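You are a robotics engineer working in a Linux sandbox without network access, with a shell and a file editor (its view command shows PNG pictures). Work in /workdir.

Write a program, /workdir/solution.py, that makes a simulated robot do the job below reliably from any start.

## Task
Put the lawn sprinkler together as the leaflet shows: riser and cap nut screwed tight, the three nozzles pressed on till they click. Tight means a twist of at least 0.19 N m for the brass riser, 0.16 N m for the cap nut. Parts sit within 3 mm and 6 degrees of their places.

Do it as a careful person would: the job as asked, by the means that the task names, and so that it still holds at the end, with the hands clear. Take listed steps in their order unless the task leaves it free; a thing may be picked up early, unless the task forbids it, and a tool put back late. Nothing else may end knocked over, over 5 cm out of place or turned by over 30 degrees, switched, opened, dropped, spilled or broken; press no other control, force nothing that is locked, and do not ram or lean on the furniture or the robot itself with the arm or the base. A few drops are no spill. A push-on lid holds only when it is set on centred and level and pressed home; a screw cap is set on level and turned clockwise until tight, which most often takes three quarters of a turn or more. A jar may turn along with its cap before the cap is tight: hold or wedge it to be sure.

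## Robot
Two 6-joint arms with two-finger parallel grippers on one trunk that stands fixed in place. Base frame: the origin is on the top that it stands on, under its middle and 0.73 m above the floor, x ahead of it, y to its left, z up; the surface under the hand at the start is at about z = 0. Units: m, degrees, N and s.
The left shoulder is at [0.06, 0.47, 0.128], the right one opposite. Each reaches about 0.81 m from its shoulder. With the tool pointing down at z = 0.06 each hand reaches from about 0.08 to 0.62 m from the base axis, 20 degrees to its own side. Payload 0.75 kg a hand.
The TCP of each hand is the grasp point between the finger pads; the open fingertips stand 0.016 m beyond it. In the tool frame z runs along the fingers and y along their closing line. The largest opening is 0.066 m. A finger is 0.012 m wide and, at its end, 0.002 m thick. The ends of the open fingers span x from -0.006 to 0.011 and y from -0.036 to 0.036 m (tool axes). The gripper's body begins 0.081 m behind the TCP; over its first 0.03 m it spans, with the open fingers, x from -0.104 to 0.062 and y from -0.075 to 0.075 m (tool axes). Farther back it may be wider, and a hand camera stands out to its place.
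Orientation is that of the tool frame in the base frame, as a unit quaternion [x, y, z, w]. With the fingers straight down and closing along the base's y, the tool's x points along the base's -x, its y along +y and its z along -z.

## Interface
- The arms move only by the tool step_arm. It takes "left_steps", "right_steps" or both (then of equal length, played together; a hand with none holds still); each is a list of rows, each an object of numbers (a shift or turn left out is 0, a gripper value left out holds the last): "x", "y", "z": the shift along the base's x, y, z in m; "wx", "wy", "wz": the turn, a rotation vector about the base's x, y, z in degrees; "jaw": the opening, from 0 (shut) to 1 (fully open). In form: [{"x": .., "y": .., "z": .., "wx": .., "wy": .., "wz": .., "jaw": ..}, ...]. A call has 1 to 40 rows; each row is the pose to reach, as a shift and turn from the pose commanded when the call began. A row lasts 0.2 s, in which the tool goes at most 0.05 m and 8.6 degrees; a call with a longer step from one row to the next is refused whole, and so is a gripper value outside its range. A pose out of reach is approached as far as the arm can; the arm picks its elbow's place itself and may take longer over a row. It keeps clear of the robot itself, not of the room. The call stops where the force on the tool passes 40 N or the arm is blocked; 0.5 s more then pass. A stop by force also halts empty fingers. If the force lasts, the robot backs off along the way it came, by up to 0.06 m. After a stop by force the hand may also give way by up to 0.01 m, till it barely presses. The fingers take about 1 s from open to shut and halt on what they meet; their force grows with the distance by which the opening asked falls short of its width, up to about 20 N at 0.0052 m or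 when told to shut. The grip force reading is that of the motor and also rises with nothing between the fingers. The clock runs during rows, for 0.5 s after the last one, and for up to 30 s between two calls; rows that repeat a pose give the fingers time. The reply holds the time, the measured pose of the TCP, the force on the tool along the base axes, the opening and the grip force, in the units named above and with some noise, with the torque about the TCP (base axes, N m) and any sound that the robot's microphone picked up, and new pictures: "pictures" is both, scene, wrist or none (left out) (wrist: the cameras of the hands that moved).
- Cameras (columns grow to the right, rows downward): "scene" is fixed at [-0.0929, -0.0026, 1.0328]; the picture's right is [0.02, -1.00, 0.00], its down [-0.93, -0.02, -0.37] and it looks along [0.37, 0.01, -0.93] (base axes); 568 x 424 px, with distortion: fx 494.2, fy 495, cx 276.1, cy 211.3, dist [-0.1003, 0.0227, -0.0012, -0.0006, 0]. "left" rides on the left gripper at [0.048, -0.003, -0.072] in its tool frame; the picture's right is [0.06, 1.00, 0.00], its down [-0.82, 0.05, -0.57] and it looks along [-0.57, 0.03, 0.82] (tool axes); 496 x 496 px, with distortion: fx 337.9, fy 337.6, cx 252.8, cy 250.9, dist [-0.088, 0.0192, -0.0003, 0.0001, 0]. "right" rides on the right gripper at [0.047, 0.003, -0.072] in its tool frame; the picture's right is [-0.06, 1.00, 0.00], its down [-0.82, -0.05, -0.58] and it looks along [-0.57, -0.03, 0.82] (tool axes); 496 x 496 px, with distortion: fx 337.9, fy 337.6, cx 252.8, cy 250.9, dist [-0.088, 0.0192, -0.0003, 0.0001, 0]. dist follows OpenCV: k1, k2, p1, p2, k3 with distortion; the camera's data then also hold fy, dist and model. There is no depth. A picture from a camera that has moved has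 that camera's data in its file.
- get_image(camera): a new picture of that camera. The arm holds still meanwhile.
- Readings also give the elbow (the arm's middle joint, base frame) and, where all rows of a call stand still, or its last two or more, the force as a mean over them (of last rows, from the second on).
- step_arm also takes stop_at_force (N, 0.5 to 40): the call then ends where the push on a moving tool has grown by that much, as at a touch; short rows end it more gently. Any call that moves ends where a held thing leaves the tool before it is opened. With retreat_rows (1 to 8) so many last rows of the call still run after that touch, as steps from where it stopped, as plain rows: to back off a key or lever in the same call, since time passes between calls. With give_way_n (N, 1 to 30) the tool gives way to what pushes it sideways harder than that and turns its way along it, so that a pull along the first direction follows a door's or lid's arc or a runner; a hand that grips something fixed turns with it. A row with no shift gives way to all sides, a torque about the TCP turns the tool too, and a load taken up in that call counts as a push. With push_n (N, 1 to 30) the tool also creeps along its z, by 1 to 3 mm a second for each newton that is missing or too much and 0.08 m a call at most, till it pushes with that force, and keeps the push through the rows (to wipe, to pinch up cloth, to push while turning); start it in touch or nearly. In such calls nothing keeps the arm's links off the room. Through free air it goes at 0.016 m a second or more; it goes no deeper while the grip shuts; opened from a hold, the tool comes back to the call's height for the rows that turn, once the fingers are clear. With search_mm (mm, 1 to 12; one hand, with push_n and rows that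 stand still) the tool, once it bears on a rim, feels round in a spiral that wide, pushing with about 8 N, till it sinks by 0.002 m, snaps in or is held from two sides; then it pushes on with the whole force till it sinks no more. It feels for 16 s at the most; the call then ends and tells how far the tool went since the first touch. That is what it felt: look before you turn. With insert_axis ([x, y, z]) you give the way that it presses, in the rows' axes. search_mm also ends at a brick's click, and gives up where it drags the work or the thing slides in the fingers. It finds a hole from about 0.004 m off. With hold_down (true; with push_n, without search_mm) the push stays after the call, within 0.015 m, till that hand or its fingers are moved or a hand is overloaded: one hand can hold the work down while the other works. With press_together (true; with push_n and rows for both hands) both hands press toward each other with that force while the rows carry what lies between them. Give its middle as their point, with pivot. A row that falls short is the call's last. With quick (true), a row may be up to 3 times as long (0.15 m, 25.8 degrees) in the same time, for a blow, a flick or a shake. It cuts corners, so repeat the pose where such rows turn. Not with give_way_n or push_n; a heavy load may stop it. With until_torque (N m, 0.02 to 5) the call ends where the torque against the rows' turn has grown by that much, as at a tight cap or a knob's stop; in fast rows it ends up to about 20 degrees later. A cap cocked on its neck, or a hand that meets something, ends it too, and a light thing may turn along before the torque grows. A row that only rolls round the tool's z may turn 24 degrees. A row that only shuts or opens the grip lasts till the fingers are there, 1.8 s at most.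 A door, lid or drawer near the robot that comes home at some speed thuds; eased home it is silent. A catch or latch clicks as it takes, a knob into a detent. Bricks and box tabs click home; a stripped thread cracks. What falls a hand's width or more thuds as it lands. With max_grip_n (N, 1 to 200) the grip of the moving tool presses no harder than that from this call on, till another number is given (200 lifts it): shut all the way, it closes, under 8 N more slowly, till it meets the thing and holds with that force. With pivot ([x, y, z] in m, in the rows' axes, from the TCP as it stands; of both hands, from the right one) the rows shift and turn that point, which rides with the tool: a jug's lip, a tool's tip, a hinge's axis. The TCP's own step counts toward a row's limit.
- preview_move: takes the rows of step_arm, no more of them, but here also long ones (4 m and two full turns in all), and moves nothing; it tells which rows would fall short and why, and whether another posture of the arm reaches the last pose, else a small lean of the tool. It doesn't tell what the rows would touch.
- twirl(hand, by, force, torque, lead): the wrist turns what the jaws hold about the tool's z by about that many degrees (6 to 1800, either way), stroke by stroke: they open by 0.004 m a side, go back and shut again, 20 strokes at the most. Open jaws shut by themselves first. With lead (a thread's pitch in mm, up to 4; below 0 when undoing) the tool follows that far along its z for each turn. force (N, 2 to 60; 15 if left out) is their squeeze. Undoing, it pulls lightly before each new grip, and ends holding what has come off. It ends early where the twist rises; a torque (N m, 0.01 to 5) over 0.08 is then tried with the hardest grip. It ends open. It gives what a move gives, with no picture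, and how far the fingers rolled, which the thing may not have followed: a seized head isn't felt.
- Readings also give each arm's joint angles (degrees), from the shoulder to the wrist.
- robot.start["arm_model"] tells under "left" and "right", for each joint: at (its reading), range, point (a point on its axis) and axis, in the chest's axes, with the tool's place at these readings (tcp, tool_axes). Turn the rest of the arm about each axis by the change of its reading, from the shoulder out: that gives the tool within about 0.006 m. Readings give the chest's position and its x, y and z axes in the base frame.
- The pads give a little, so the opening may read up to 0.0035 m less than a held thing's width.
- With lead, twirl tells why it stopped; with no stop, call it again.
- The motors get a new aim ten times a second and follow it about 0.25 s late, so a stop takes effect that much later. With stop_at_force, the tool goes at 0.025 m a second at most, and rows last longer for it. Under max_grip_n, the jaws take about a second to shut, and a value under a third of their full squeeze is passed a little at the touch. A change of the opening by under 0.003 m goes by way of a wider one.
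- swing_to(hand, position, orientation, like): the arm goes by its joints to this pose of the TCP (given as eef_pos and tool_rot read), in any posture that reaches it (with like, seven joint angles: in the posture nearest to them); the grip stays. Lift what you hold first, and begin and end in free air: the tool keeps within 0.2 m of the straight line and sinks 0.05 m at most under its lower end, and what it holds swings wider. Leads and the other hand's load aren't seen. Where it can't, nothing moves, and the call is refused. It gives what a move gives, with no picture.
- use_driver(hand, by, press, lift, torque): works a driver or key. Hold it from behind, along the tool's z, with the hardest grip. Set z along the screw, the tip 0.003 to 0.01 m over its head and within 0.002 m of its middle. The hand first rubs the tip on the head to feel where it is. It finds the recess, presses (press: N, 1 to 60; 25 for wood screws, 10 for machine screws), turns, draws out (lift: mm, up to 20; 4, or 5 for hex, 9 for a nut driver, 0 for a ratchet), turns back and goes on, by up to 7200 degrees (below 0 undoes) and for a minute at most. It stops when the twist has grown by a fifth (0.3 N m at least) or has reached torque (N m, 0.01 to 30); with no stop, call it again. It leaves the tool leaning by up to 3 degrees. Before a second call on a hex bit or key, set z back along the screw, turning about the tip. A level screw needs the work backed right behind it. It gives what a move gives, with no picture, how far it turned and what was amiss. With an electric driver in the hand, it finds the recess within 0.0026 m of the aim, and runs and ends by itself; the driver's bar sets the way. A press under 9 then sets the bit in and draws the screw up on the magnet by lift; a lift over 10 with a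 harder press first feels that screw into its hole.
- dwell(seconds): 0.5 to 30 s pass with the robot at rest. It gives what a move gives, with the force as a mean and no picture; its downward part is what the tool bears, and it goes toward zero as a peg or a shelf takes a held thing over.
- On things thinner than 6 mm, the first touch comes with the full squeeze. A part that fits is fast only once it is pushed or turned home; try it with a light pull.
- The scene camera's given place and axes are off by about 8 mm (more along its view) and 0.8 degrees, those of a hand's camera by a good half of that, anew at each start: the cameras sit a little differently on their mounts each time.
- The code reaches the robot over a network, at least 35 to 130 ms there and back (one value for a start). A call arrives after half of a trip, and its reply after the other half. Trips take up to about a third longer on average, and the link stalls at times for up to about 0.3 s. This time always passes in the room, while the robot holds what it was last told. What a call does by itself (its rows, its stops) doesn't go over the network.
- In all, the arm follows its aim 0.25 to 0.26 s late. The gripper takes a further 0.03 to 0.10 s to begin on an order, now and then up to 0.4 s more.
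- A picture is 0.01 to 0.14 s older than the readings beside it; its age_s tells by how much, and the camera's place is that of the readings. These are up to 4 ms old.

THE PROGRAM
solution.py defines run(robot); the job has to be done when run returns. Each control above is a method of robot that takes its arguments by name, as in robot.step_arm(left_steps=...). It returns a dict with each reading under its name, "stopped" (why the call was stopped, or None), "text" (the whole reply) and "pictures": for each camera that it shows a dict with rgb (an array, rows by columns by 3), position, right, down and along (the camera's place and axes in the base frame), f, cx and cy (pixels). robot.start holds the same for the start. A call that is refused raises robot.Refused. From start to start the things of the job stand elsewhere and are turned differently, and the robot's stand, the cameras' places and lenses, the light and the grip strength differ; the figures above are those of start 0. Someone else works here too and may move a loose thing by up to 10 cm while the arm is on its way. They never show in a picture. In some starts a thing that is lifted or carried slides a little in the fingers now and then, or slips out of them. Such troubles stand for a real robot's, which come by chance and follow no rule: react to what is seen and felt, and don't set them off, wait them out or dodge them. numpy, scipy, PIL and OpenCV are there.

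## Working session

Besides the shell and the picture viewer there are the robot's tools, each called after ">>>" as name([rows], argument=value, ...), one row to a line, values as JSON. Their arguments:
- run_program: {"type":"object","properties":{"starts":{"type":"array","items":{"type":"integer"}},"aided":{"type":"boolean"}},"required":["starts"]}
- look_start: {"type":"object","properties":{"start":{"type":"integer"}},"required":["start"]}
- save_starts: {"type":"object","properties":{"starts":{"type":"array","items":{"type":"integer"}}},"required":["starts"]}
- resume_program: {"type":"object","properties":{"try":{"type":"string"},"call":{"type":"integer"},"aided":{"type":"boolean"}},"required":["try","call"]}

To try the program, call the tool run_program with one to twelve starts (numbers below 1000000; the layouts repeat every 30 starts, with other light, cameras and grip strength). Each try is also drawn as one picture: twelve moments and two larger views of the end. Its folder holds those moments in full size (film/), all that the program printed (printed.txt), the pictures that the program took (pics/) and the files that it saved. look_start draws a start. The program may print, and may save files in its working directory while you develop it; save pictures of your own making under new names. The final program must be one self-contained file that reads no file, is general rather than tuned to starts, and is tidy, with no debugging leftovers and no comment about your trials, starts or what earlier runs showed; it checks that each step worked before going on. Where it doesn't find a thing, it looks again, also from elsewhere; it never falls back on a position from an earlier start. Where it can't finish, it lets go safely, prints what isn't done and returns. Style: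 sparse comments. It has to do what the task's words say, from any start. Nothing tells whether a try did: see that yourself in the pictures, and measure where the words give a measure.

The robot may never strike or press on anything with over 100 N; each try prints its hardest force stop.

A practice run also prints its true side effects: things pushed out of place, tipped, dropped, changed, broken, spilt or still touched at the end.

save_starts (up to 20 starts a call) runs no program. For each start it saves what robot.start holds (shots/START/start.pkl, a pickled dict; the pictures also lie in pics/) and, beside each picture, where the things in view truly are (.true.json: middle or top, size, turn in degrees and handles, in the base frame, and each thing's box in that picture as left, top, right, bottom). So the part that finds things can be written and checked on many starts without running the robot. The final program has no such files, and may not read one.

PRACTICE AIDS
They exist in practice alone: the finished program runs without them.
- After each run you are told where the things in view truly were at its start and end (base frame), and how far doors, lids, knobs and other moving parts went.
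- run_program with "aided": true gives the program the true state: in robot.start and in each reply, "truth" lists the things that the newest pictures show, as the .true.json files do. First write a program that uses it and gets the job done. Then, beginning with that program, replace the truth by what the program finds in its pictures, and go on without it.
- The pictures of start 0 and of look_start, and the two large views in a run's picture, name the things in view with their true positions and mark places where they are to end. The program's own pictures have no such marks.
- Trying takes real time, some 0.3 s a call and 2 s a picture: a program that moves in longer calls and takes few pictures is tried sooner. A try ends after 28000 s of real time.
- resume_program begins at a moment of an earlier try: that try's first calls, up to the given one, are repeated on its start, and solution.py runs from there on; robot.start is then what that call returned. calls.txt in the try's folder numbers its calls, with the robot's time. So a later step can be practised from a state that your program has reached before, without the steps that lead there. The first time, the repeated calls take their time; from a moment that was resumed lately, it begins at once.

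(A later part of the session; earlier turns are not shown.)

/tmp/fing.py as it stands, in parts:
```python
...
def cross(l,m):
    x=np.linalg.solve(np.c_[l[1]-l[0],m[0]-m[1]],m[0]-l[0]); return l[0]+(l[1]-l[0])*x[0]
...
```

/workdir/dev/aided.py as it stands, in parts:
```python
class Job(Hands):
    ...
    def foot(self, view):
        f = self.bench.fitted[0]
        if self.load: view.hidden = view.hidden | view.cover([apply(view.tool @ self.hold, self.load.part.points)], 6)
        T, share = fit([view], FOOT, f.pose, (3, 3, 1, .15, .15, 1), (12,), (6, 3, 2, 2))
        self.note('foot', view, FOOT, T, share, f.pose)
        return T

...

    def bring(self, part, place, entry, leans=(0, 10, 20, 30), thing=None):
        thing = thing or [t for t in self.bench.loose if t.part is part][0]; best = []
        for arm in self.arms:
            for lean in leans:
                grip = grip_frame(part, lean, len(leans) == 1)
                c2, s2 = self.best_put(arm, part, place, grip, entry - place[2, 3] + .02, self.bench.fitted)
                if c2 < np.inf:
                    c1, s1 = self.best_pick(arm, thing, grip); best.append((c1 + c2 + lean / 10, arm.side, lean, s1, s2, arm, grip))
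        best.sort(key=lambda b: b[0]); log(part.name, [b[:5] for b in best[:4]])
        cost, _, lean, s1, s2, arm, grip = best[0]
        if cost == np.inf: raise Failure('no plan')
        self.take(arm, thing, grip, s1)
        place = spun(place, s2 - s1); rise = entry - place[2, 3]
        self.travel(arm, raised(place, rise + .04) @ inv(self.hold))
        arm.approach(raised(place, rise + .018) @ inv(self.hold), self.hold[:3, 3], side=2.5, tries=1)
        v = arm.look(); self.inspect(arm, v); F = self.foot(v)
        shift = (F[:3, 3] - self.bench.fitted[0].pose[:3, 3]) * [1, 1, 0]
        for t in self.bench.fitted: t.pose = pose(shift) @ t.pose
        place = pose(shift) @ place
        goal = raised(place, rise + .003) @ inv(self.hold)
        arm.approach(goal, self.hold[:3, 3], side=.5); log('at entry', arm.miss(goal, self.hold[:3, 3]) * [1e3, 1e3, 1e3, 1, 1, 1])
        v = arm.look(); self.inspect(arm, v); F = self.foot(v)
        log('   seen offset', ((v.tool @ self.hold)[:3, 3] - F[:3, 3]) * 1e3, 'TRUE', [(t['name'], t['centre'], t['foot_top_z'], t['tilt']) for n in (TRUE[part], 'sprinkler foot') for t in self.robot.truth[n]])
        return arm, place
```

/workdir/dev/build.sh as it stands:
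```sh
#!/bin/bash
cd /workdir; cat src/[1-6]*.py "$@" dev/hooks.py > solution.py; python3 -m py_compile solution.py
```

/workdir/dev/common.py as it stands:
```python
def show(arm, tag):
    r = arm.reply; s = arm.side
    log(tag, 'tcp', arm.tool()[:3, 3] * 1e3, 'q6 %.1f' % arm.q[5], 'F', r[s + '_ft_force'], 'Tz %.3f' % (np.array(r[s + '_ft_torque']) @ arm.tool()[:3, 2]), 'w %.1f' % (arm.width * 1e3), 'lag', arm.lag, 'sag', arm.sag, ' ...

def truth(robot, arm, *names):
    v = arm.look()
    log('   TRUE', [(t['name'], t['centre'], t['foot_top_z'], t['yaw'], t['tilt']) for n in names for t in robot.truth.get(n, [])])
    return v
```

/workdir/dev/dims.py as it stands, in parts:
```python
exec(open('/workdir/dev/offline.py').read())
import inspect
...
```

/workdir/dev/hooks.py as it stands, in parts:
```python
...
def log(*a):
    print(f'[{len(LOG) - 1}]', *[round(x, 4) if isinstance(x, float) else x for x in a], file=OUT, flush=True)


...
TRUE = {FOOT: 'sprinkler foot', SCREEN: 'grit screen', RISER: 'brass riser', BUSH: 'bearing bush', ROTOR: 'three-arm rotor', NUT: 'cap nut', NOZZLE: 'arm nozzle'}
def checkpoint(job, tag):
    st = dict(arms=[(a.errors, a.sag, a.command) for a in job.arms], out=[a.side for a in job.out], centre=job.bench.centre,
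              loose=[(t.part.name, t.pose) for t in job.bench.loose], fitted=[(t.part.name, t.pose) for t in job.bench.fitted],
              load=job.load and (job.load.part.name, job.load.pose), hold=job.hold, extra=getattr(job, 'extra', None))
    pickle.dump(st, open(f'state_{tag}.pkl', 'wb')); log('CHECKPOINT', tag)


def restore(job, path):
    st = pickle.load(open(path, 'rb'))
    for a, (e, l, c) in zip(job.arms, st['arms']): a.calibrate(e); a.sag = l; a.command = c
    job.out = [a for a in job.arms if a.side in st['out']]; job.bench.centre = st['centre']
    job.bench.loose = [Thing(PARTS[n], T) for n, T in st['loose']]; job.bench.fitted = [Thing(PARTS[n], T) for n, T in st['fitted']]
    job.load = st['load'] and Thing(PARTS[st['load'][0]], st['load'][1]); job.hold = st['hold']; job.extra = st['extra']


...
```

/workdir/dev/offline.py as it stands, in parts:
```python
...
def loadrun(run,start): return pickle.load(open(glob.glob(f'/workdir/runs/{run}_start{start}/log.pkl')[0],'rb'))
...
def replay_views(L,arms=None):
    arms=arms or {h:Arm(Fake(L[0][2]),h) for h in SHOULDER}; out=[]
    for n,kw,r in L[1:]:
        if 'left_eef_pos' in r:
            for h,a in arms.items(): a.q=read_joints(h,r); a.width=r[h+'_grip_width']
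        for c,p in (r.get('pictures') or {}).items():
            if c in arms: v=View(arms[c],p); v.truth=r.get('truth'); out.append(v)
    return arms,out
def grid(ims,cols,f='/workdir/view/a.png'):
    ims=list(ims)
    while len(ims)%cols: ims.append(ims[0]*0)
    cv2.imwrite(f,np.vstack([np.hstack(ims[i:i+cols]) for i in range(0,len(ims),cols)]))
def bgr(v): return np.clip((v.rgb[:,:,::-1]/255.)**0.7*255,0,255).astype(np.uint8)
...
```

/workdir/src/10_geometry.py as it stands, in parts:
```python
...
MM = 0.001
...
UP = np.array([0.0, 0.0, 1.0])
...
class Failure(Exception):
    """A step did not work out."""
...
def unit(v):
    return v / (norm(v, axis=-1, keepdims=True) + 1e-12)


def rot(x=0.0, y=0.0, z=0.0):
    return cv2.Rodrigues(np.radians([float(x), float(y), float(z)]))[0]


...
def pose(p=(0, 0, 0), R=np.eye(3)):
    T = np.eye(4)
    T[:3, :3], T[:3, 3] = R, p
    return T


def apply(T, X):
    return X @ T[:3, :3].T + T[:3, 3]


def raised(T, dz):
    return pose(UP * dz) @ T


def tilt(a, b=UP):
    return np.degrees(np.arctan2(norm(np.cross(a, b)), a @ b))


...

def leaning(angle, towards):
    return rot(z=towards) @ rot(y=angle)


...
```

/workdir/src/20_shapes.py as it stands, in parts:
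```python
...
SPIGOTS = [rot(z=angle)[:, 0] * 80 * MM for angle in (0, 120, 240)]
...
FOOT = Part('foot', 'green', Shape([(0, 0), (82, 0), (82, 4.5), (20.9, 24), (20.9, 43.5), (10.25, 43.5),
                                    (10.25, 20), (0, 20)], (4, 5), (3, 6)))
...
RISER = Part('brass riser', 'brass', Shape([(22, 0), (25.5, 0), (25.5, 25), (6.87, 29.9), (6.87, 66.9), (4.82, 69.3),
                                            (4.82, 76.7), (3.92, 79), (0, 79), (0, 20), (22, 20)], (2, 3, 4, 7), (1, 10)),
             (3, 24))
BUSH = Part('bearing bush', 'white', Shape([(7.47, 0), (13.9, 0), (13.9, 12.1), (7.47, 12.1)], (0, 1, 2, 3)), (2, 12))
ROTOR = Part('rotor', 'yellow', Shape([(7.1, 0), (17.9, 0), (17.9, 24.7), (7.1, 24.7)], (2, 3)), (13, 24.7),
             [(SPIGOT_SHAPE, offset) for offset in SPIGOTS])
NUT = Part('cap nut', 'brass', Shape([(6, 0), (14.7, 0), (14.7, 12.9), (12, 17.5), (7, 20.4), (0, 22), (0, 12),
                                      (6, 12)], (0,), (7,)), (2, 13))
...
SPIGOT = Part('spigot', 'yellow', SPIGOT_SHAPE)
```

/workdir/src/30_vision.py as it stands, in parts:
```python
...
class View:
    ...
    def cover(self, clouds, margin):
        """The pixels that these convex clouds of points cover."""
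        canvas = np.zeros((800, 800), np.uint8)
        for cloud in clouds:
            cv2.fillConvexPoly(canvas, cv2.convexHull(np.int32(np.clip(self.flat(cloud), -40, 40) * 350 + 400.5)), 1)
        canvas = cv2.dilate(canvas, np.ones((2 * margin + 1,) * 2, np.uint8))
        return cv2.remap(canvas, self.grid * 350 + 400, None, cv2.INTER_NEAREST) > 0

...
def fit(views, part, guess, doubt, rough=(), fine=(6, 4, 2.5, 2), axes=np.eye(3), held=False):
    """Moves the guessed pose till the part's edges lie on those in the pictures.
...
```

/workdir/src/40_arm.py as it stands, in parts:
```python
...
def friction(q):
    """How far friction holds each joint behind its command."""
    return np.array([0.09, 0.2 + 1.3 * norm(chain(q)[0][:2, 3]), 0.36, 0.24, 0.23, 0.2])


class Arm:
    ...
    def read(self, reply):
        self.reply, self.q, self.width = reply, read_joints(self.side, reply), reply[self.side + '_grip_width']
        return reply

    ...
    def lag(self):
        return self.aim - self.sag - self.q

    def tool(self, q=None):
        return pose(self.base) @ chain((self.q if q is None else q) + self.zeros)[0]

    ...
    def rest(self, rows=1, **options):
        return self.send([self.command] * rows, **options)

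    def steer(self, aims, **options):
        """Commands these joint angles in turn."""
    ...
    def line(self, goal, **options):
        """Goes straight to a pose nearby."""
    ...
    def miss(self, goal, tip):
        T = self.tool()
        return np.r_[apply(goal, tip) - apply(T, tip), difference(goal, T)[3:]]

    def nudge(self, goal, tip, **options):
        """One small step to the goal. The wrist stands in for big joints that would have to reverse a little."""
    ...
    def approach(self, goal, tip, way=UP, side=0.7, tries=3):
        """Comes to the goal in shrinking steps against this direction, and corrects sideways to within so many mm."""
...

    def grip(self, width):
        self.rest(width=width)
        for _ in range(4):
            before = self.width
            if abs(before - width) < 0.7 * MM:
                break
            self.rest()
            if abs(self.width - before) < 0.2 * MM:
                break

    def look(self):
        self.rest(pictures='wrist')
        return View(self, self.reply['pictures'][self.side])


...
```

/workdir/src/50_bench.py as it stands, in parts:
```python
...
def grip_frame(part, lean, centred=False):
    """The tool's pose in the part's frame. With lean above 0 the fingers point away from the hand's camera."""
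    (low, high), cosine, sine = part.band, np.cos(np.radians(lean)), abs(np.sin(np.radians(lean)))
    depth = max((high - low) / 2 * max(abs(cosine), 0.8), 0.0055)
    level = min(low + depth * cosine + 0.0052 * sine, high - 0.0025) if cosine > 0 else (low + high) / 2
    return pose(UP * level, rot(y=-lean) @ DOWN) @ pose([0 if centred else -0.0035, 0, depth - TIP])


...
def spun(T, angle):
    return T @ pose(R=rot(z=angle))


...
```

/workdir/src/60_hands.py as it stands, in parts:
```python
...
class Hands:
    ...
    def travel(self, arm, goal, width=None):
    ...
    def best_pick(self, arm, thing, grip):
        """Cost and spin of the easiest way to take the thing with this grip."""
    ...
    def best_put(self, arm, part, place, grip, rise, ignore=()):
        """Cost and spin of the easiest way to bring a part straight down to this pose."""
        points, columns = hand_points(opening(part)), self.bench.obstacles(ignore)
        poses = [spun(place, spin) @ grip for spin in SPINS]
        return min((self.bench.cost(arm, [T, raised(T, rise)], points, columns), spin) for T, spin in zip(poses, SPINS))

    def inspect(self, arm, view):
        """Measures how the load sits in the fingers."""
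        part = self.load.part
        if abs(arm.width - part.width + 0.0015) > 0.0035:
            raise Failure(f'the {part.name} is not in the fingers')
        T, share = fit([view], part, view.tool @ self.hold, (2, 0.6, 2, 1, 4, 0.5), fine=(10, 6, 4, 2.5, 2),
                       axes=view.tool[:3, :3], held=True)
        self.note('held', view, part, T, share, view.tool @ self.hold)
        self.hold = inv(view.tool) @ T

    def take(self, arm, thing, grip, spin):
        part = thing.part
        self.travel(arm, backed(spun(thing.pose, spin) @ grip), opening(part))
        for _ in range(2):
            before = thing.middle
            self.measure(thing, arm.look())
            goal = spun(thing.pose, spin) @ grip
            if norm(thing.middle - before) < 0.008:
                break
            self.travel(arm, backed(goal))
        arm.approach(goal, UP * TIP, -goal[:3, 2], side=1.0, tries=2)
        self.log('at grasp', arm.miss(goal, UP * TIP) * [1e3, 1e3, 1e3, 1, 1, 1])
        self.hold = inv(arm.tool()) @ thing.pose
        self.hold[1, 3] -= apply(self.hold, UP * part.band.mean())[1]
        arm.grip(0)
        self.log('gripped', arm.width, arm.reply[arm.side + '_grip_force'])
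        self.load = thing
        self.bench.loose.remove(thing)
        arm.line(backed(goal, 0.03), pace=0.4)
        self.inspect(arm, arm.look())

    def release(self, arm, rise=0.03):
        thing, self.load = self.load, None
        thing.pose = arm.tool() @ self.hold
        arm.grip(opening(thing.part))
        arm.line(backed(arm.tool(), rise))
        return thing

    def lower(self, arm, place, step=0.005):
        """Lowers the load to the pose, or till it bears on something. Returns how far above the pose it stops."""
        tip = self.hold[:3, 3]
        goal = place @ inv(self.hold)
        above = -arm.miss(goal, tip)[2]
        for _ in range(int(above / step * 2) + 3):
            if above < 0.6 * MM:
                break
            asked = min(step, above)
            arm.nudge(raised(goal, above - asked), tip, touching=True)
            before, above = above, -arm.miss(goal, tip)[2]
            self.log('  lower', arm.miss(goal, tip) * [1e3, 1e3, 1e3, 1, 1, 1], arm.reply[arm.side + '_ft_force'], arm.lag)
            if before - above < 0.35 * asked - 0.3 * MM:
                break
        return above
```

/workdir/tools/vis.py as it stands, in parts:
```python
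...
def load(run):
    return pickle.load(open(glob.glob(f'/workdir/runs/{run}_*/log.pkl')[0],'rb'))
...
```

```bash
cd /workdir; python3 - <<'E'
s=open('src/10_geometry.py').read()
s=s.replace('''def leaning(angle''','''def upright(T, p):
    """The pose at p that T comes to when it is turned upright the shortest way."""
    return pose(p, rot(*unit(np.cross(T[:3, 2], UP)) * tilt(T[:3, 2])) @ T[:3, :3])


def leaning(angle''')
open('src/10_geometry.py','w').write(s)
s=open('src/40_arm.py').read()
s=s.replace("np.array([0.09, 0.2 + 1.3","np.array([0.14, 0.2 + 1.3")
s=s.replace('''    def grip(self, width):''','''    def sink(self, goal, tip, give=0.005):
        """Goes down to the goal, or till the hand stays so far behind what it is asked."""
        behind = 0
        for _ in range(24):
            above = -self.miss(goal, tip)[2]
            if above < 0.7 * MM or behind > give:
                break
            asked = min(0.004, above + 0.5 * MM) + behind
            if self.nudge(raised(goal, above - asked), tip, touching=True):
                break
            behind = max(0, asked - above - self.miss(goal, tip)[2])
            self.trace(goal, tip, UP)

    def roll(self, angle, step=7, **options):
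        count, aim = int(abs(angle) / step) + 1, self.aim
        return self.steer([aim + np.eye(6)[5] * angle * (i + 1) / count for i in range(count)], **options)

    def twist(self):
        """The torque with which the hand turns clockwise."""
        readings = []
        for _ in range(3):
            self.rest()
            readings.append(-self.tool()[:3, 2] @ self.reply[self.side + '_ft_torque'])
        return np.mean(readings)

    def grip(self, width):''')
open('src/40_arm.py','w').write(s)
s=open('src/60_hands.py').read()
a=s.index("    def inspect("); b=s.index("    def take(")
s=s[:a]+'''    def inspect(self, arm, view):
        """Measures how the load sits in the fingers; it may have slid or swivelled between the pads."""
        part = self.load.part
        if abs(arm.width - part.width + 0.0015) > 0.0035:
            raise Failure(f'the {part.name} is not in the fingers')
        pinch, fits = apply(self.hold, UP * part.band.mean()), []
        square = pose(pinch * [1, 0, 1], rot(x=np.degrees(self.hold[1, 2] * np.sign(self.hold[2, 2])))) @ pose(-pinch)
        for swivel, slide in ((0, 0), (6, 0), (-6, 0), (13, 0), (-13, 0), (0, 4), (0, -3), (8, 4), (-8, 4)):
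            guess = view.tool @ pose(pinch + UP * slide * MM, rot(y=swivel)) @ pose(-pinch) @ square @ self.hold
            T, share = fit([view], part, guess, (1.5, 0.4, 1, 0.5, 3, 0.5), fine=(10, 6, 4, 2.5, 2),
                           axes=view.tool[:3, :3], held=True)
            fits.append((share + 0.04 * (not fits), T))
        share, T = max(fits, key=lambda found: found[0])
        self.note('held', view, part, T, share, view.tool @ self.hold)
        self.hold = inv(view.tool) @ T
        return T

'''+s[b:]
a=s.index("    def lower(")
s=s[:a].rstrip()+'\n\n\n'
open('src/60_hands.py','w').write(s)
s=open('dev/aided.py').read()
a=s.index("    def bring(")
s=s[:a]+'''    def tell(self, *parts):
        log('   TRUE', [(t['name'], t['centre'], t['foot_top_z'], t['yaw'], t['tilt']) for p in parts for t in self.robot.truth.get(TRUE[p], []) if norm(np.array(t['centre'][:2]) - self.bench.centre[:2]) < .12])

    def sight(self, view):
        F = self.foot(view); shift = (F[:3, 3] - self.bench.fitted[0].pose[:3, 3]) * [1, 1, 0]
        for t in self.bench.fitted: t.pose = pose(shift) @ t.pose
        return self.bench.fitted[0].pose[:3, 3]

    def spigot(self, view, k):
        rotor = [t for t in self.bench.fitted if t.part is ROTOR][0]
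        if self.load: view.hidden = view.hidden | view.cover([apply(view.tool @ self.hold, self.load.part.points)], 3)
        T, share = fit([view], ROTOR, rotor.pose, (.5, .5, .5, .3, .3, 4), fine=(16, 10, 6, 4, 2.5, 2)); self.note('rotor', view, ROTOR, T, share, rotor.pose)
        rotor.pose = T; guess = T @ pose(SPIGOTS[k])
        T, share = fit([view], SPIGOT, guess, (1, 1, .3, .3, .3, 1), fine=(6, 4, 2.5, 2)); self.note('spigot', view, SPIGOT, T, share, guess)
        return T[:3, 3]

    def fetch(self, part, place, entry, leans=(0, 10, 20, 30), thing=None):
        best = []
        for thing in [t for t in self.bench.loose if t.part is part]:
          for arm in self.arms:
            for lean in leans:
                grip = grip_frame(part, lean, len(leans) == 1)
                c2, s2 = self.best_put(arm, part, place, grip, entry + .02, self.bench.fitted)
                if c2 < np.inf:
                    c1, s1 = self.best_pick(arm, thing, grip); best.append((c1 + c2 + lean / 10, arm.side, lean, s1, s2, arm, grip, thing))
        best.sort(key=lambda b: b[0]); log(part.name, [b[:5] for b in best[:3]])
        cost, _, lean, s1, s2, arm, grip, thing = best[0]
        if cost == np.inf: raise Failure('no plan')
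        self.take(arm, thing, grip, s1)
        self.travel(arm, raised(spun(place, s2 - s1), entry + .035) @ inv(self.hold))
        return arm

    def seat(self, arm, target, entry, need):
        part = self.load.part; point = None
        for attempt in range(4):
            view = arm.look(); T = self.inspect(arm, view); point = target(view)
            arm.approach(upright(T, point + UP * (entry + .018)) @ inv(self.hold), self.hold[:3, 3], side=2.5, tries=1)
            view = arm.look(); T = self.inspect(arm, view); point = target(view)
            goal, tip = upright(T, point) @ inv(self.hold), self.hold[:3, 3]
            arm.approach(raised(goal, entry + .005), tip, side=.6)
            arm.sink(goal, tip); show(arm, 'sunk')
            view = arm.look(); T = self.inspect(arm, view); self.tell(part, FOOT)
            log('   SEAT', (T[:3, 3] - point) * 1e3, 'tilt', tilt(T[:3, 2]))
            if T[2, 3] - point[2] < need and tilt(T[:3, 2]) < 4: return
            arm.line(raised(arm.tool(), point[2] + entry + .03 - T[2, 3]))
        raise Failure('not seated')

'''
open('dev/aided.py','w').write(s)
E
cat > dev/exp9.py <<'E'
def run(robot):
    job = Job(robot); job.robot = robot; restore(job, '/workdir/runs/016_start7/state_grip0.pkl'); arm = job.arms[1]
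    arm.command = spun(arm.command, -arm.lag[5] + 1.9)
    log('twist', arm.twist()); arm.roll(-1.9)
    riser = job.release(arm, .07); F = job.bench.fitted[0].pose; riser.pose = raised(F, .0316); job.bench.fitted.append(riser)
    v = arm.look(); job.sight(v); T, s = fit([v], RISER, riser.pose, (1, 1, 3, .3, .3, 1), fine=(10, 6, 4, 2)); job.note('fitted', v, RISER, T, s, riser.pose); job.tell(RISER, FOOT)
    checkpoint(job, 'riser')
    for part, z, need in ((BUSH, .0616, .02), (ROTOR, .0737, .02)):
        entry = .1106 - z
        arm = job.fetch(part, raised(job.bench.fitted[0].pose, z), entry)
        job.seat(arm, lambda v: job.sight(v) + UP * z, entry, need)
        t = job.release(arm, .06); job.bench.fitted.append(t); v = arm.look(); job.sight(v); job.tell(part, FOOT)
        t.pose = upright(t.pose, job.bench.fitted[0].pose[:3, 3] + UP * z)
        T, s = fit([v], part, t.pose, (1, 1, 3, .3, .3, 5), fine=(10, 6, 4, 2)); job.note('fitted', v, part, T, s, t.pose)
        checkpoint(job, part.name[-4:])
    z = .105
    arm = job.fetch(NUT, raised(job.bench.fitted[0].pose, z), .1106 - z, (0,))
    checkpoint(job, 'nut_over')
    job.seat(arm, lambda v: job.sight(v) + UP * z, .1106 - z, .0045)
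    checkpoint(job, 'nut_on')

LIMIT = 700
E
dev/build.sh dev/common.py dev/aided.py dev/exp9.py; grep -n "^19[789] " runs/016_start7/calls.txt
```

```text
197:197 242.4 s step_arm
198:198 243.5 s step_arm
199:199 244.4 s step_arm
```

>>> resume_program(try="016_start7", call=198, aided=true)

```text
start 7: the program ran to its end; ended at 382 s after 135 calls; force stops 1, the hardest at 40 N; side effects: sprinkler nut is still touched; picture: runs/017_start7/film.png
truly, at the start (base frame, m): grit screen middle [0.209, -0.272, 0.014], turned 144.0 degrees; bearing bush middle [0.246, -0.08, 0.018], turned -175.0 degrees; three-arm rotor middle [0.342, 0.236, 0.024], turned 4.0 degrees; brass riser middle [0.35, -0.336, 0.052], turned -170.0 degrees; cap nut middle [0.283, -0.185, 0.023], turned 23.0 degrees; arm nozzle middle [0.42, -0.292, 0.024], turned -79.0 degrees; arm nozzle middle [0.24, -0.121, 0.024], turned -57.0 degrees; arm nozzle middle [0.353, -0.443, 0.012], turned -39.0 degrees; sprinkler foot middle [0.384, -0.07, 0.034], turned -90.0 degrees; grey work board middle [0.365, -0.07, 0.006], turned -90.0 degrees; leaflet middle [0.629, -0.053, 0.133], turned -90.0 degrees; washing basket middle [0.325, -0.63, 0.043], turned -90.0 degrees; blue t-shirt middle [0.333, -0.653, 0.048], its own corners (two of the hem, then the upper outer ends) [[0.427, -0.644, 0.008], [0.323, -0.672, 0.006], [0.414, -0.524, 0.016], [0.402, -0.712, 0.005]], the middle of its top edge [0.223, -0.62, 0.009], 12% lying open; grease tin middle [0.67, -0.49, 0.031], turned -90.0 degrees
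truly, at the end (base frame, m): bearing bush middle [0.359, -0.075, 0.08], turned -179.0 degrees; three-arm rotor middle [0.37, -0.067, 0.098], turned -15.0 degrees; brass riser middle [0.359, -0.076, 0.083], turned -126.0 degrees; cap nut middle [0.359, -0.076, 0.132], turned 26.0 degrees; arm nozzle middle [0.42, -0.292, 0.024], turned -79.0 degrees; arm nozzle middle [0.24, -0.121, 0.024], turned -57.0 degrees; arm nozzle middle [0.353, -0.443, 0.012], turned -39.0 degrees; sprinkler foot middle [0.377, -0.077, 0.034], turned -91.0 degrees; grey work board middle [0.365, -0.07, 0.006], turned -90.0 degrees; leaflet middle [0.629, -0.053, 0.133], turned -90.0 degrees
bda v: job.sight(v) + UP * z, .1106 - z, .0045)
    ~~~~~~~~^^^^^^^^^^^^^^^^^^^^^^^^^^^^^^^^^^^^^^^^^^^^^^^^^^^^^^^^
  File "solution.py", line 933, in seat
    arm.approach(upright(T, point + UP * (entry + .018)) @ inv(self.hold), self.hold[:3, 3], side=2.5, tries=1)
    ~~~~~~~~~~~~^^^^^^^^^^^^^^^^^^^^^^^^^^^^^^^^^^^^^^^^^^^^^^^^^^^^^^^^^^^^^^^^^^^^^^^^^^^^^^^^^^^^^^^^^^^^^^^
  File "solution.py", line 540, in approach
    raise Failure('the hand met something: ' + self.reply['stopped'])
<run_path>.Failure: the hand met something: stopped in row 1 (right hand): the force on the tool passed its limit at 40 N (the readings are from after the stop); the commanded pose is now the measured one

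calls 136 real 181 cpu 4
```

```bash
cd /workdir; cut -c1-200 runs/017_start7/out.txt | sed 's/sag \[[^]]*\]//; s/turn \[[^]]*\]//'
```

```text
[3] twist 0.4006
[7] foot foot share 0.65 pos [364.96 -70.89  12.44] tilt 0.0 moved [-1.14 -0.76  0.44  0.04  0.02  0.  ]
[7] fitted brass riser share 0.88 pos [364.89 -71.22  44.73] tilt 0.1 moved [-0.07 -0.33  1.13  0.13 -0.01  0.  ]
[7]    TRUE [('brass riser', [0.364, -0.071, 0.083], [0.044, 0.123], -125.0, 0), ('sprinkler foot', [0.383, -0.071, 0.034], [0.012, 0.056], -90.0, 0)]
[7] CHECKPOINT riser
[7] bearing bush [(np.float64(2.005122143419318), 'right', 0, -105, 60), (np.float64(3.0075057295917653), 'right', 10, -105, 45), (np.float64(4.014582307518909), 'right', 20, -105, 45)]
[9] loose bearing bush share 0.83 pos [246.68 -80.93  12.2 ] tilt 0.1 moved [-0.39 -1.    0.2   0.04  0.05  0.01]
[10]    step left 16.3 side [-0.22 -1.4 ] 
[11]    step left 6.7 side [1.59 0.25] 
[12]    step left 1.9 side [-0.14  0.43] 
[13]    step left -2.2 side [ 0.16 -0.53] 
[13] at grasp [ 0.55 -0.09  2.19 -0.26  0.05  0.03]
[15] gripped 0.027 20.3
[17] held bearing bush share 0.69 pos [246.2  -80.33  46.55] tilt 1.8 moved [ 0.2   0.37 -0.14 -1.35  0.88 -0.01]
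[19] held bearing bush share 0.63 pos [365.6  -72.24 156.15] tilt 1.1 moved [-0.17 -0.39  0.4  -0.74  0.24 -0.  ]
[19] foot foot share 0.63 pos [364.8 -70.7  12.3] tilt 0.1 moved [-0.16  0.2   0.3   0.01  0.05 -0.  ]
[20]    step left 8.9 side [-0.48 -1.85] 
[21]    step left 4.7 side [-0.04 -0.99] 
[22]    step left 0.2 side [0.02 0.07] 
[23] held bearing bush share 0.63 pos [364.97 -70.79 140.99] tilt 0.2 moved [-0.02 -0.03  0.04 -0.04  0.05  0.  ]
[23] foot foot share 0.59 pos [364.88 -70.56  12.03] tilt 0.0 moved [ 0.07  0.13  0.03 -0.01  0.02  0.  ]
[24]    step left 6.3 side [0.2  0.47] 
[25]    step left 0.7 side [-0.36  0.65] 
[26]    step left -0.7 side [0.   0.67] 
[27]    step left -1.2 side [ 0.24 -0.5 ] 
[28]    step left 49.9 side [ 0.44 -0.4 ] 
[29]    step left 47.8 side [0.02 0.43] 
[30]    step left 42.2 side [-1.15  0.09] 
[31]    step left 37.4 side [0.09 0.22] 
[32]    step left 34.8 side [-0.21  0.19] 
[33]    step left 29.9 side [0.06 0.27] 
[34]    step left 26.4 side [-0.24  0.11] 
[35]    step left 21.9 side [-0.03  0.46] 
[36]    step left 18.0 side [-0.1   0.43] 
[37]    step left 13.5 side [0.65 0.15] 
[38]    step left 7.9 side [-0.28  0.26] 
[39]    step left 5.5 side [-0.11  0.36] 
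[40]    step left 1.1 side [-0.28  0.16] 
[41]    step left 0.9 side [-0.17  0.07] 
[42]    step left 0.4 side [-0.47  0.11] 
[42] sunk tcp [366.44 -67.95  89.61] q6 -6.7 F [2.3, 2.5, 8.6] Tz -0.008 w 27.0 lag [ 0.15  1.02  0.75  0.19 -0.65 -0.19]  t 282.8 
[43] held bearing bush share 0.62 pos [365.45 -70.18  73.3 ] tilt 1.7 moved [ 0.08  0.16 -0.22  1.43 -0.7   0.01]
[43]    TRUE [('bearing bush', [0.364, -0.07, 0.08], [0.074, 0.086], -178.0, 0), ('sprinkler foot', [0.383, -0.071, 0.034], [0.012, 0.056], -90.0, 0)]
[43]    SEAT [ 0.58  0.38 -0.3 ] tilt 1.69
[46] foot foot share 0.63 pos [364.73 -70.48  12.19] tilt 0.0 moved [-0.14  0.08  0.19  0.01  0.03  0.  ]
[46]    TRUE [('bearing bush', [0.364, -0.07, 0.08], [0.074, 0.086], -178.0, 0), ('sprinkler foot', [0.383, -0.071, 0.034], [0.012, 0.056], -90.0, 0)]
[46] fitted bearing bush share 0.76 pos [364.66 -70.45  74.98] tilt 0.0 moved [-0.07  0.04  1.38  0.04  0.    0.  ]
[46] CHECKPOINT bush
[46] rotor [(np.float64(2.990909835518278), 'left', 20, -30, -60), (np.float64(3.6970617574402866), 'left', 30, -15, -60), (np.float64(inf), 'right', 0, -180, 60)]
[49] loose rotor share 0.65 pos [331.42 223.99  12.76] tilt 0.4 moved [ 0.61 -2.13  0.76 -0.35 -0.26  0.88]
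[50]    step left 14.3 side [ 0.86 -0.67] 
[51]    step left 5.0 side [ 0.53 -0.47] 
[52]    step left 0.7 side [-0.09 -0.56] 
[52] at grasp [-0.27 -0.5  -0.67 -0.18  0.39  0.  ]
[54] gripped 0.0345 20.2
[56] held rotor share 0.33 pos [323.66 230.5   44.28] tilt 0.2 moved [-0.24  0.39  1.47  0.84  0.15  0.21]
[58] held rotor share 0.40 pos [364.56 -70.25 147.85] tilt 0.2 moved [ 0.04  0.21  0.05 -0.58 -0.33  0.17]
[58] foot foot share 0.00 pos [364.73 -70.48  12.  ] tilt 0.0 moved [0. 0. 0. 0. 0. 0.]
[59]    step left 4.2 side [-0.48 -0.46] 
[60]    step left 1.5 side [ 0.84 -0.74] 
[61]    step left 1.7 side [ 0.7  -0.74] 
[62]    step left 0.6 side [-0.7   0.27] 
[63] held rotor share 0.37 pos [364.83 -71.58 141.3 ] tilt 0.7 moved [-0.01 -0.13 -0.09 -0.12 -0.05 -0.07]
[63] foot foot share 0.00 pos [364.73 -70.48  12.  ] tilt 0.0 moved [0. 0. 0. 0. 0. 0.]
[64]    step left 8.2 side [-0.07  0.49] 
[65]    step left -2.0 side [-0.03  0.4 ] 
[66]    step left 35.2 side [0.06 0.16] 
[67]    step left 31.1 side [ 0.61 -0.01] 
[68]    step left 26.3 side [-0.43 -0.08] 
[69]    step left 25.2 side [ 0.17 -0.06] 
[70]    step left 25.1 side [-0.    0.06] 
[70] sunk tcp [364.41 -70.27 141.02] q6 1.4 F [2.5, -4.3, 0.4] Tz -0.013 w 34.5 lag [-0.08  0.01  0.15  0.02 -0.07 -0.1 ]  t 318.0 
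[71] held rotor share 0.38 pos [364.33 -70.28 110.64] tilt 0.6 moved [-0.24  0.29 -0.18  1.19  0.53 -0.15]
[71]    TRUE [('three-arm rotor', [0.375, -0.061, 0.123], [0.11, 0.136], -14.0, 0), ('sprinkler foot', [0.383, -0.071, 0.034], [0.012, 0.056], -90.0, 0)]
[71]    SEAT [-0.4   0.2  24.94] tilt 0.6259
[73] held rotor share 0.37 pos [364.38 -69.88 151.36] tilt 0.6 moved [ 0.07 -0.06  0.14 -0.22 -0.24  0.07]
[73] foot foot share 0.00 pos [364.73 -70.48  12.  ] tilt 0.0 moved [0. 0. 0. 0. 0. 0.]
[74]    step left 5.8 side [0.14 2.5 ] 
[75]    step left 2.7 side [-0.31  0.61] 
[76]    step left 2.4 side [-0.07 -1.79] 
[77]    step left 1.3 side [-0.12 -0.32] 
[78]    step left 1.5 side [-0.12 -0.32] 
[79]    step left 1.6 side [-0.03 -0.23] 
[80]    step left 1.7 side [-0.   -0.15] 
[81]    step left 1.8 side [-0.02 -0.07] 
[82]    step left 1.8 side [-0.4   0.33] 
[83]    step left -1.6 side [1.84 0.56] 
[84] held rotor share 0.38 pos [362.66 -69.05 143.15] tilt 0.1 moved [ 0.05 -0.01 -0.02 -0.09  0.13 -0.16]
[84] foot foot share 0.00 pos [364.73 -70.48  12.  ] tilt 0.0 moved [0. 0. 0. 0. 0. 0.]
[85]    step left 8.4 side [0.3  0.91] 
[86]    step left -0.5 side [0.69 1.  ] 
[87]    step left 2.9 side [0.33 0.89] 
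[88]    step left 1.1 side [-0.12 -1.05] 
[89]    step left 1.0 side [-0.24 -0.96] 
[90]    step left 1.1 side [-0.27  0.82] 
[91]    step left 0.5 side [-0.31  0.2 ] 
[92]    step left 35.9 side [-0.13  0.79] 
[93]    step left 31.7 side [0.17 0.31] 
[94]    step left 28.2 side [0.78 0.21] 
[95]    step left 24.5 side [0.31 0.44] 
[96]    step left 19.8 side [0.3  0.03] 
[97]    step left 16.5 side [ 0.33 -0.23] 
[98]    step left 14.6 side [ 0.28 -0.08] 
[99]    step left 8.8 side [ 0.2 -0. ] 
[100]    step left 6.1 side [ 0.31 -0.08] 
[101]    step left 0.3 side [ 0.44 -0.14] 
[101] sunk tcp [364.51 -69.75 116.25] q6 1.3 F [9.7, -19.6, 4.5] Tz 0.028 w 34.5 lag [ 0.13 -0.53  0.37  0.04 -0.34  0.13]  t 344.0 
[102] held rotor share 0.36 pos [364.65 -69.85  85.87] tilt 0.3 moved [-0.07  0.23 -0.08  0.41 -0.02  0.02]
[102]    TRUE [('three-arm rotor', [0.375, -0.061, 0.098], [0.085, 0.111], -13.0, 0), ('sprinkler foot', [0.383, -0.071, 0.034], [0.012, 0.056], -90.0, 0)]
[102]    SEAT [-0.08  0.63  0.17] tilt 0.2886
[105] foot foot share 0.60 pos [364.43 -70.62  11.95] tilt 0.0 moved [-0.3  -0.14 -0.05 -0.01  0.03  0.  ]
[105]    TRUE [('three-arm rotor', [0.375, -0.061, 0.098], [0.085, 0.111], -13.0, 0), ('sprinkler foot', [0.383, -0.071, 0.034], [0.012, 0.056], -90.0, 0)]
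[105] fitted rotor share 0.60 pos [364.58 -70.47  85.4 ] tilt 0.1 moved [ 0.15  0.14 -0.3  -0.05 -0.11  0.08]
[105] CHECKPOINT otor
[105] cap nut [(np.float64(2.0049189940372165), 'right', 0, 45, 60)]
[108] loose cap nut share 0.84 pos [ 284.43 -185.21   12.83] tilt 0.0 moved [ 0.36 -0.27  0.83  0.   -0.01  0.  ]
[109]    step left 14.1 side [-0.24 -0.67] 
[110]    step left 4.8 side [0.04 0.66] 
[111]    step left -0.7 side [1.12 0.74] 
[112]    step left -0.9 side [-0.21 -0.68] 
[112] at grasp [ 0.4  -0.59  0.94  0.15  0.15  0.21]
[114] gripped 0.0291 19.9
[116] held cap nut share 0.85 pos [ 283.37 -185.64   45.71] tilt 0.6 moved [-0.28 -0.42  0.81  0.17 -0.4  -0.  ]
[117] CHECKPOINT nut_over
[118] held cap nut share 0.82 pos [365.2  -72.54 154.74] tilt 0.3 moved [-0.68 -0.89  1.3   0.37 -0.2   0.  ]
[118] foot foot share 0.57 pos [364.77 -70.52  12.35] tilt 0.0 moved [0.34 0.1  0.35 0.01 0.01 0.  ]
[119]    step left 7.9 side [-1.26  0.36] 
[120]    step left -0.2 side [0.16 0.26] 
[121] held cap nut share 0.89 pos [364.88 -70.71 139.9 ] tilt 1.0 moved [ 0.06  0.12 -0.23 -0.4   0.27 -0.  ]
[121] foot foot share 0.57 pos [364.75 -70.78  12.16] tilt 0.0 moved [-0.02 -0.27  0.16  0.01 -0.01 -0.  ]
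[122]    step left 4.5 side [ 0.98 -0.15] 
[123]    step left 3.6 side [-0.06 -0.34] 
[124]    step left -0.9 side [-0.58 -0.34] 
[125]    step left -2.9 side [0.83 0.37] 
[126]    step left -0.9 side [2.74 0.19] 
[127]    step left 0.3 side [-1.54 -0.76] 
[128]    step left 0.7 side [ 0.33 -0.59] 
[129]    step left 11.4 side [ 0.39 -0.54] 
[130]    step left 6.4 side [0.25 0.23] 
[131]    step left 6.5 side [0.11 0.25] 
[131] sunk tcp [365.65 -69.68 138.7 ] q6 -6.8 F [8.5, 11.2, 7.6] Tz -0.013 w 28.8 lag [-0.1  -0.07  0.91 -0.21 -0.85  0.22]  t 378.3 
[132] held cap nut share 0.91 pos [364.51 -71.71 123.49] tilt 1.1 moved [-0.43 -0.72  0.03  0.12 -0.08  0.  ]
[132]    TRUE [('cap nut', [0.364, -0.071, 0.132], [0.121, 0.143], 32.0, 0), ('sprinkler foot', [0.383, -0.071, 0.034], [0.012, 0.056], -90.0, 0)]
[132]    SEAT [-0.25 -0.93  6.49] tilt 1.0878
[134] held cap nut share 0.87 pos [361.51 -74.67 129.02] tilt 1.8 moved [ 0.31  0.73 -1.71  0.01 -0.06  0.  ]
[134] foot foot share 0.58 pos [357.79 -78.84  17.28] tilt 0.0 moved [-6.96 -8.06  5.28 -0.02 -0.01  0.  ]
[135]    text: stops so far: 1, the hardest at 40 N | stopped in row 1 (right hand): the force on the tool passed its limit at 40 N (the readings are from after the stop); the commanded pose is now th
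[135] Traceback (most recent call last):
  File "solution.py", line 1057, in run
    _inner_run(Rec(robot))
    ~~~~~~~~~~^^^^^^^^^^^^
  File "solution.py", line 962, in run
    job.seat(arm, lambda v: job.sight(v) + UP * z, .1106 - z, .0045)
    ~~~~~~~~^^^^^^^^^^^^^^^^^^^^^^^^^^^^^^^^^^^^^^^^^^^^^^^^^^^^^^^^
  File "solution.py", line 933, in seat
    arm.approach(upright(T, point + UP * (entry + .018)) @ inv(self.hold), self.hold[:3, 3], side=2.5, tries=1)
    ~~~~~~~~~~~~^^^^^^^^^^^^^^^^^^^^^^^^^^^^^^^^^^^^^^^^^^^^^^^^^^^^^^^^^^^^^^^^^^^^^^^^^^^^^^^^^^^^^^^^^^^^^^^
  File "solution.py", line 540, in approach
    raise Failure('the hand met something: ' + self.reply['stopped'])
<run_path>.Failure: the hand met something: stopped in row 1 (right hand): the force on the tool passed its limit at 40 N (the readings are from after the stop); the commanded pose is now the measured
```

View /workdir/runs/017_start7/notes.png

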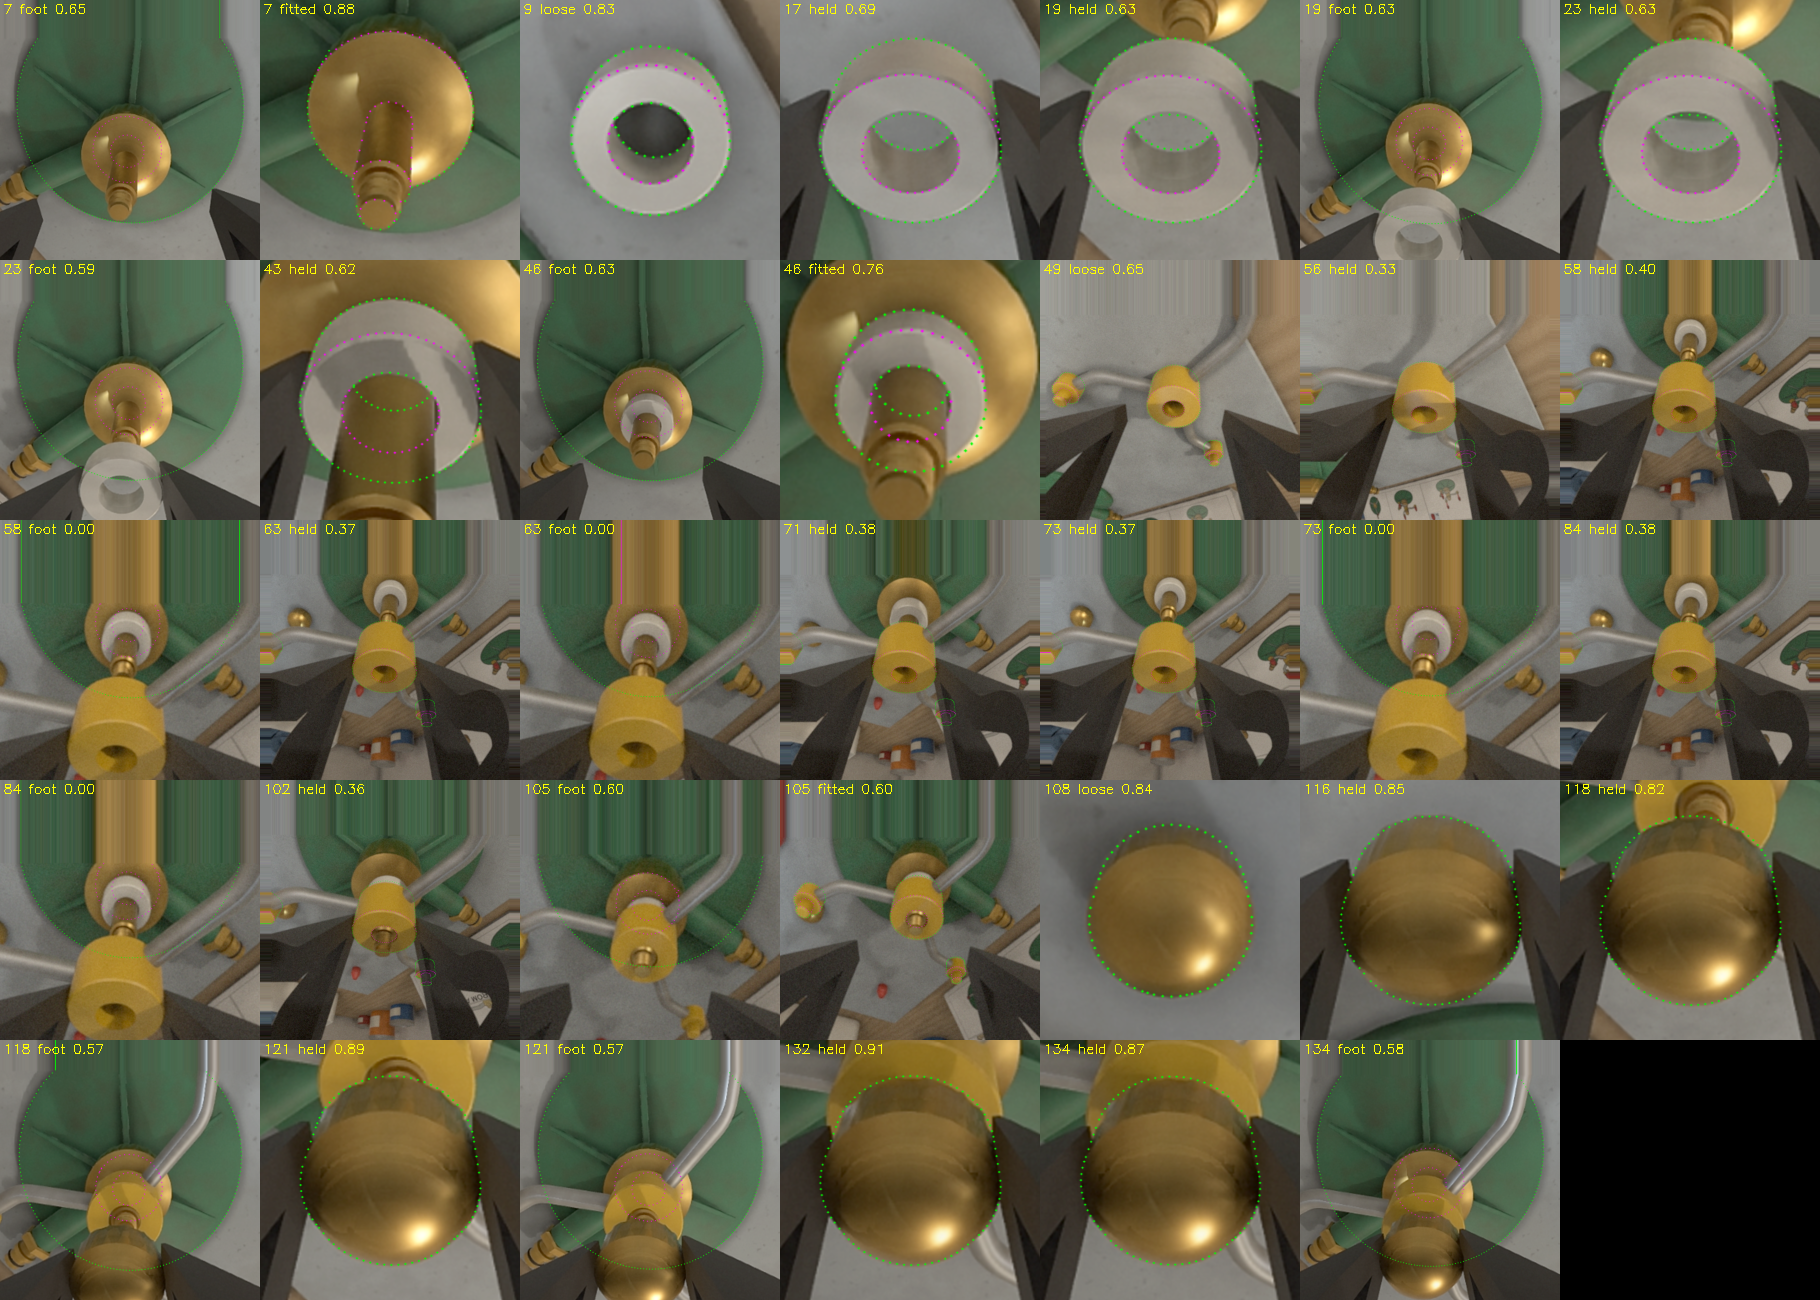

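```bash
cd /workdir; cat > /tmp/a.py <<'E'
exec(open('/workdir/dev/offline.py').read())
L=loadrun('017',7)
for i in range(128,136): print(i,L[i][2]['right_eef_pos'],L[i][2]['right_ft_force'],L[i][1].get('right_steps',[{}])[-1])
arms,V=replay_views(L); idx=[i for i,(n,kw,r) in enumerate(L) if i and r.get('pictures')]; print(idx)
grid([bgr(v) for i,v in zip(idx,V) if i in (23,63,105,108,121,132)],3)
E
timeout 100 python3 /tmp/a.py
```

```text
128 [0.364, -0.072, 0.1443] [3.8, 4.7, -4.6] {'x': 0.000398512473131829, 'y': -0.003597943070231313, 'z': -8.402746932067995e-05, 'wx': -0.5939930991456488, 'wy': 0.46074218995654975, 'wz': -0.27184864996520014}
129 [0.364, -0.0721, 0.1445] [3.0, 4.3, -4.4] {'x': 0.0004711404117222484, 'y': -0.00036161780763394047, 'z': 8.326672684688674e-17, 'wx': 2.0323416934485836e-14, 'wy': -1.638934874668472e-14, 'wz': -0.06787459132725368}
130 [0.3647, -0.0724, 0.1395] [11.6, 14.2, 2.4] {'x': -3.287462833490018e-05, 'y': -4.1692258087921985e-05, 'z': -0.008644898290388517, 'wx': 0.009048790048677398, 'wy': -0.007563120869431732, 'wz': -0.03399276491428045}
131 [0.3647, -0.0725, 0.1395] [8.5, 11.2, 7.6] {'x': 0.00015657811774094643, 'y': 0.0001901612174123879, 'z': -0.006418939959406594, 'wx': 0.10744371578820805, 'wy': -0.08529525149488067, 'wz': -0.028346519229971886}
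132 [0.3647, -0.0725, 0.1395] [6.8, 11.3, 7.6] {'x': 0.0, 'y': 0.0, 'z': 0.0, 'wx': 0.0, 'wy': 0.0, 'wz': 0.0}
133 [0.3617, -0.0755, 0.1465] [-15.0, -20.0, -25.9] {'x': 0.0003166666351108183, 'y': 0.0006606290519473035, 'z': 0.027650530437811405, 'wx': -0.5236948668989421, 'wy': 0.4610036264419418, 'wz': 0.20390106199244376}
134 [0.3619, -0.0755, 0.1468] [-15.5, -19.1, -26.5] {'x': 0.0, 'y': 0.0, 'z': 0.0, 'wx': 0.0, 'wy': 0.0, 'wz': 0.0}
135 [0.3592, -0.0782, 0.1411] [-2.3, -4.0, -2.7] {'x': -0.0045903969338579875, 'y': -0.005378650621517322, 'z': 0.019119882866372798, 'wx': 2.141956114570018, 'wy': -1.670483294706561, 'wz': 0.0002346737400219554}
[7, 9, 17, 19, 23, 43, 46, 49, 56, 58, 63, 71, 73, 84, 102, 105, 108, 116, 118, 121, 132, 134]
```

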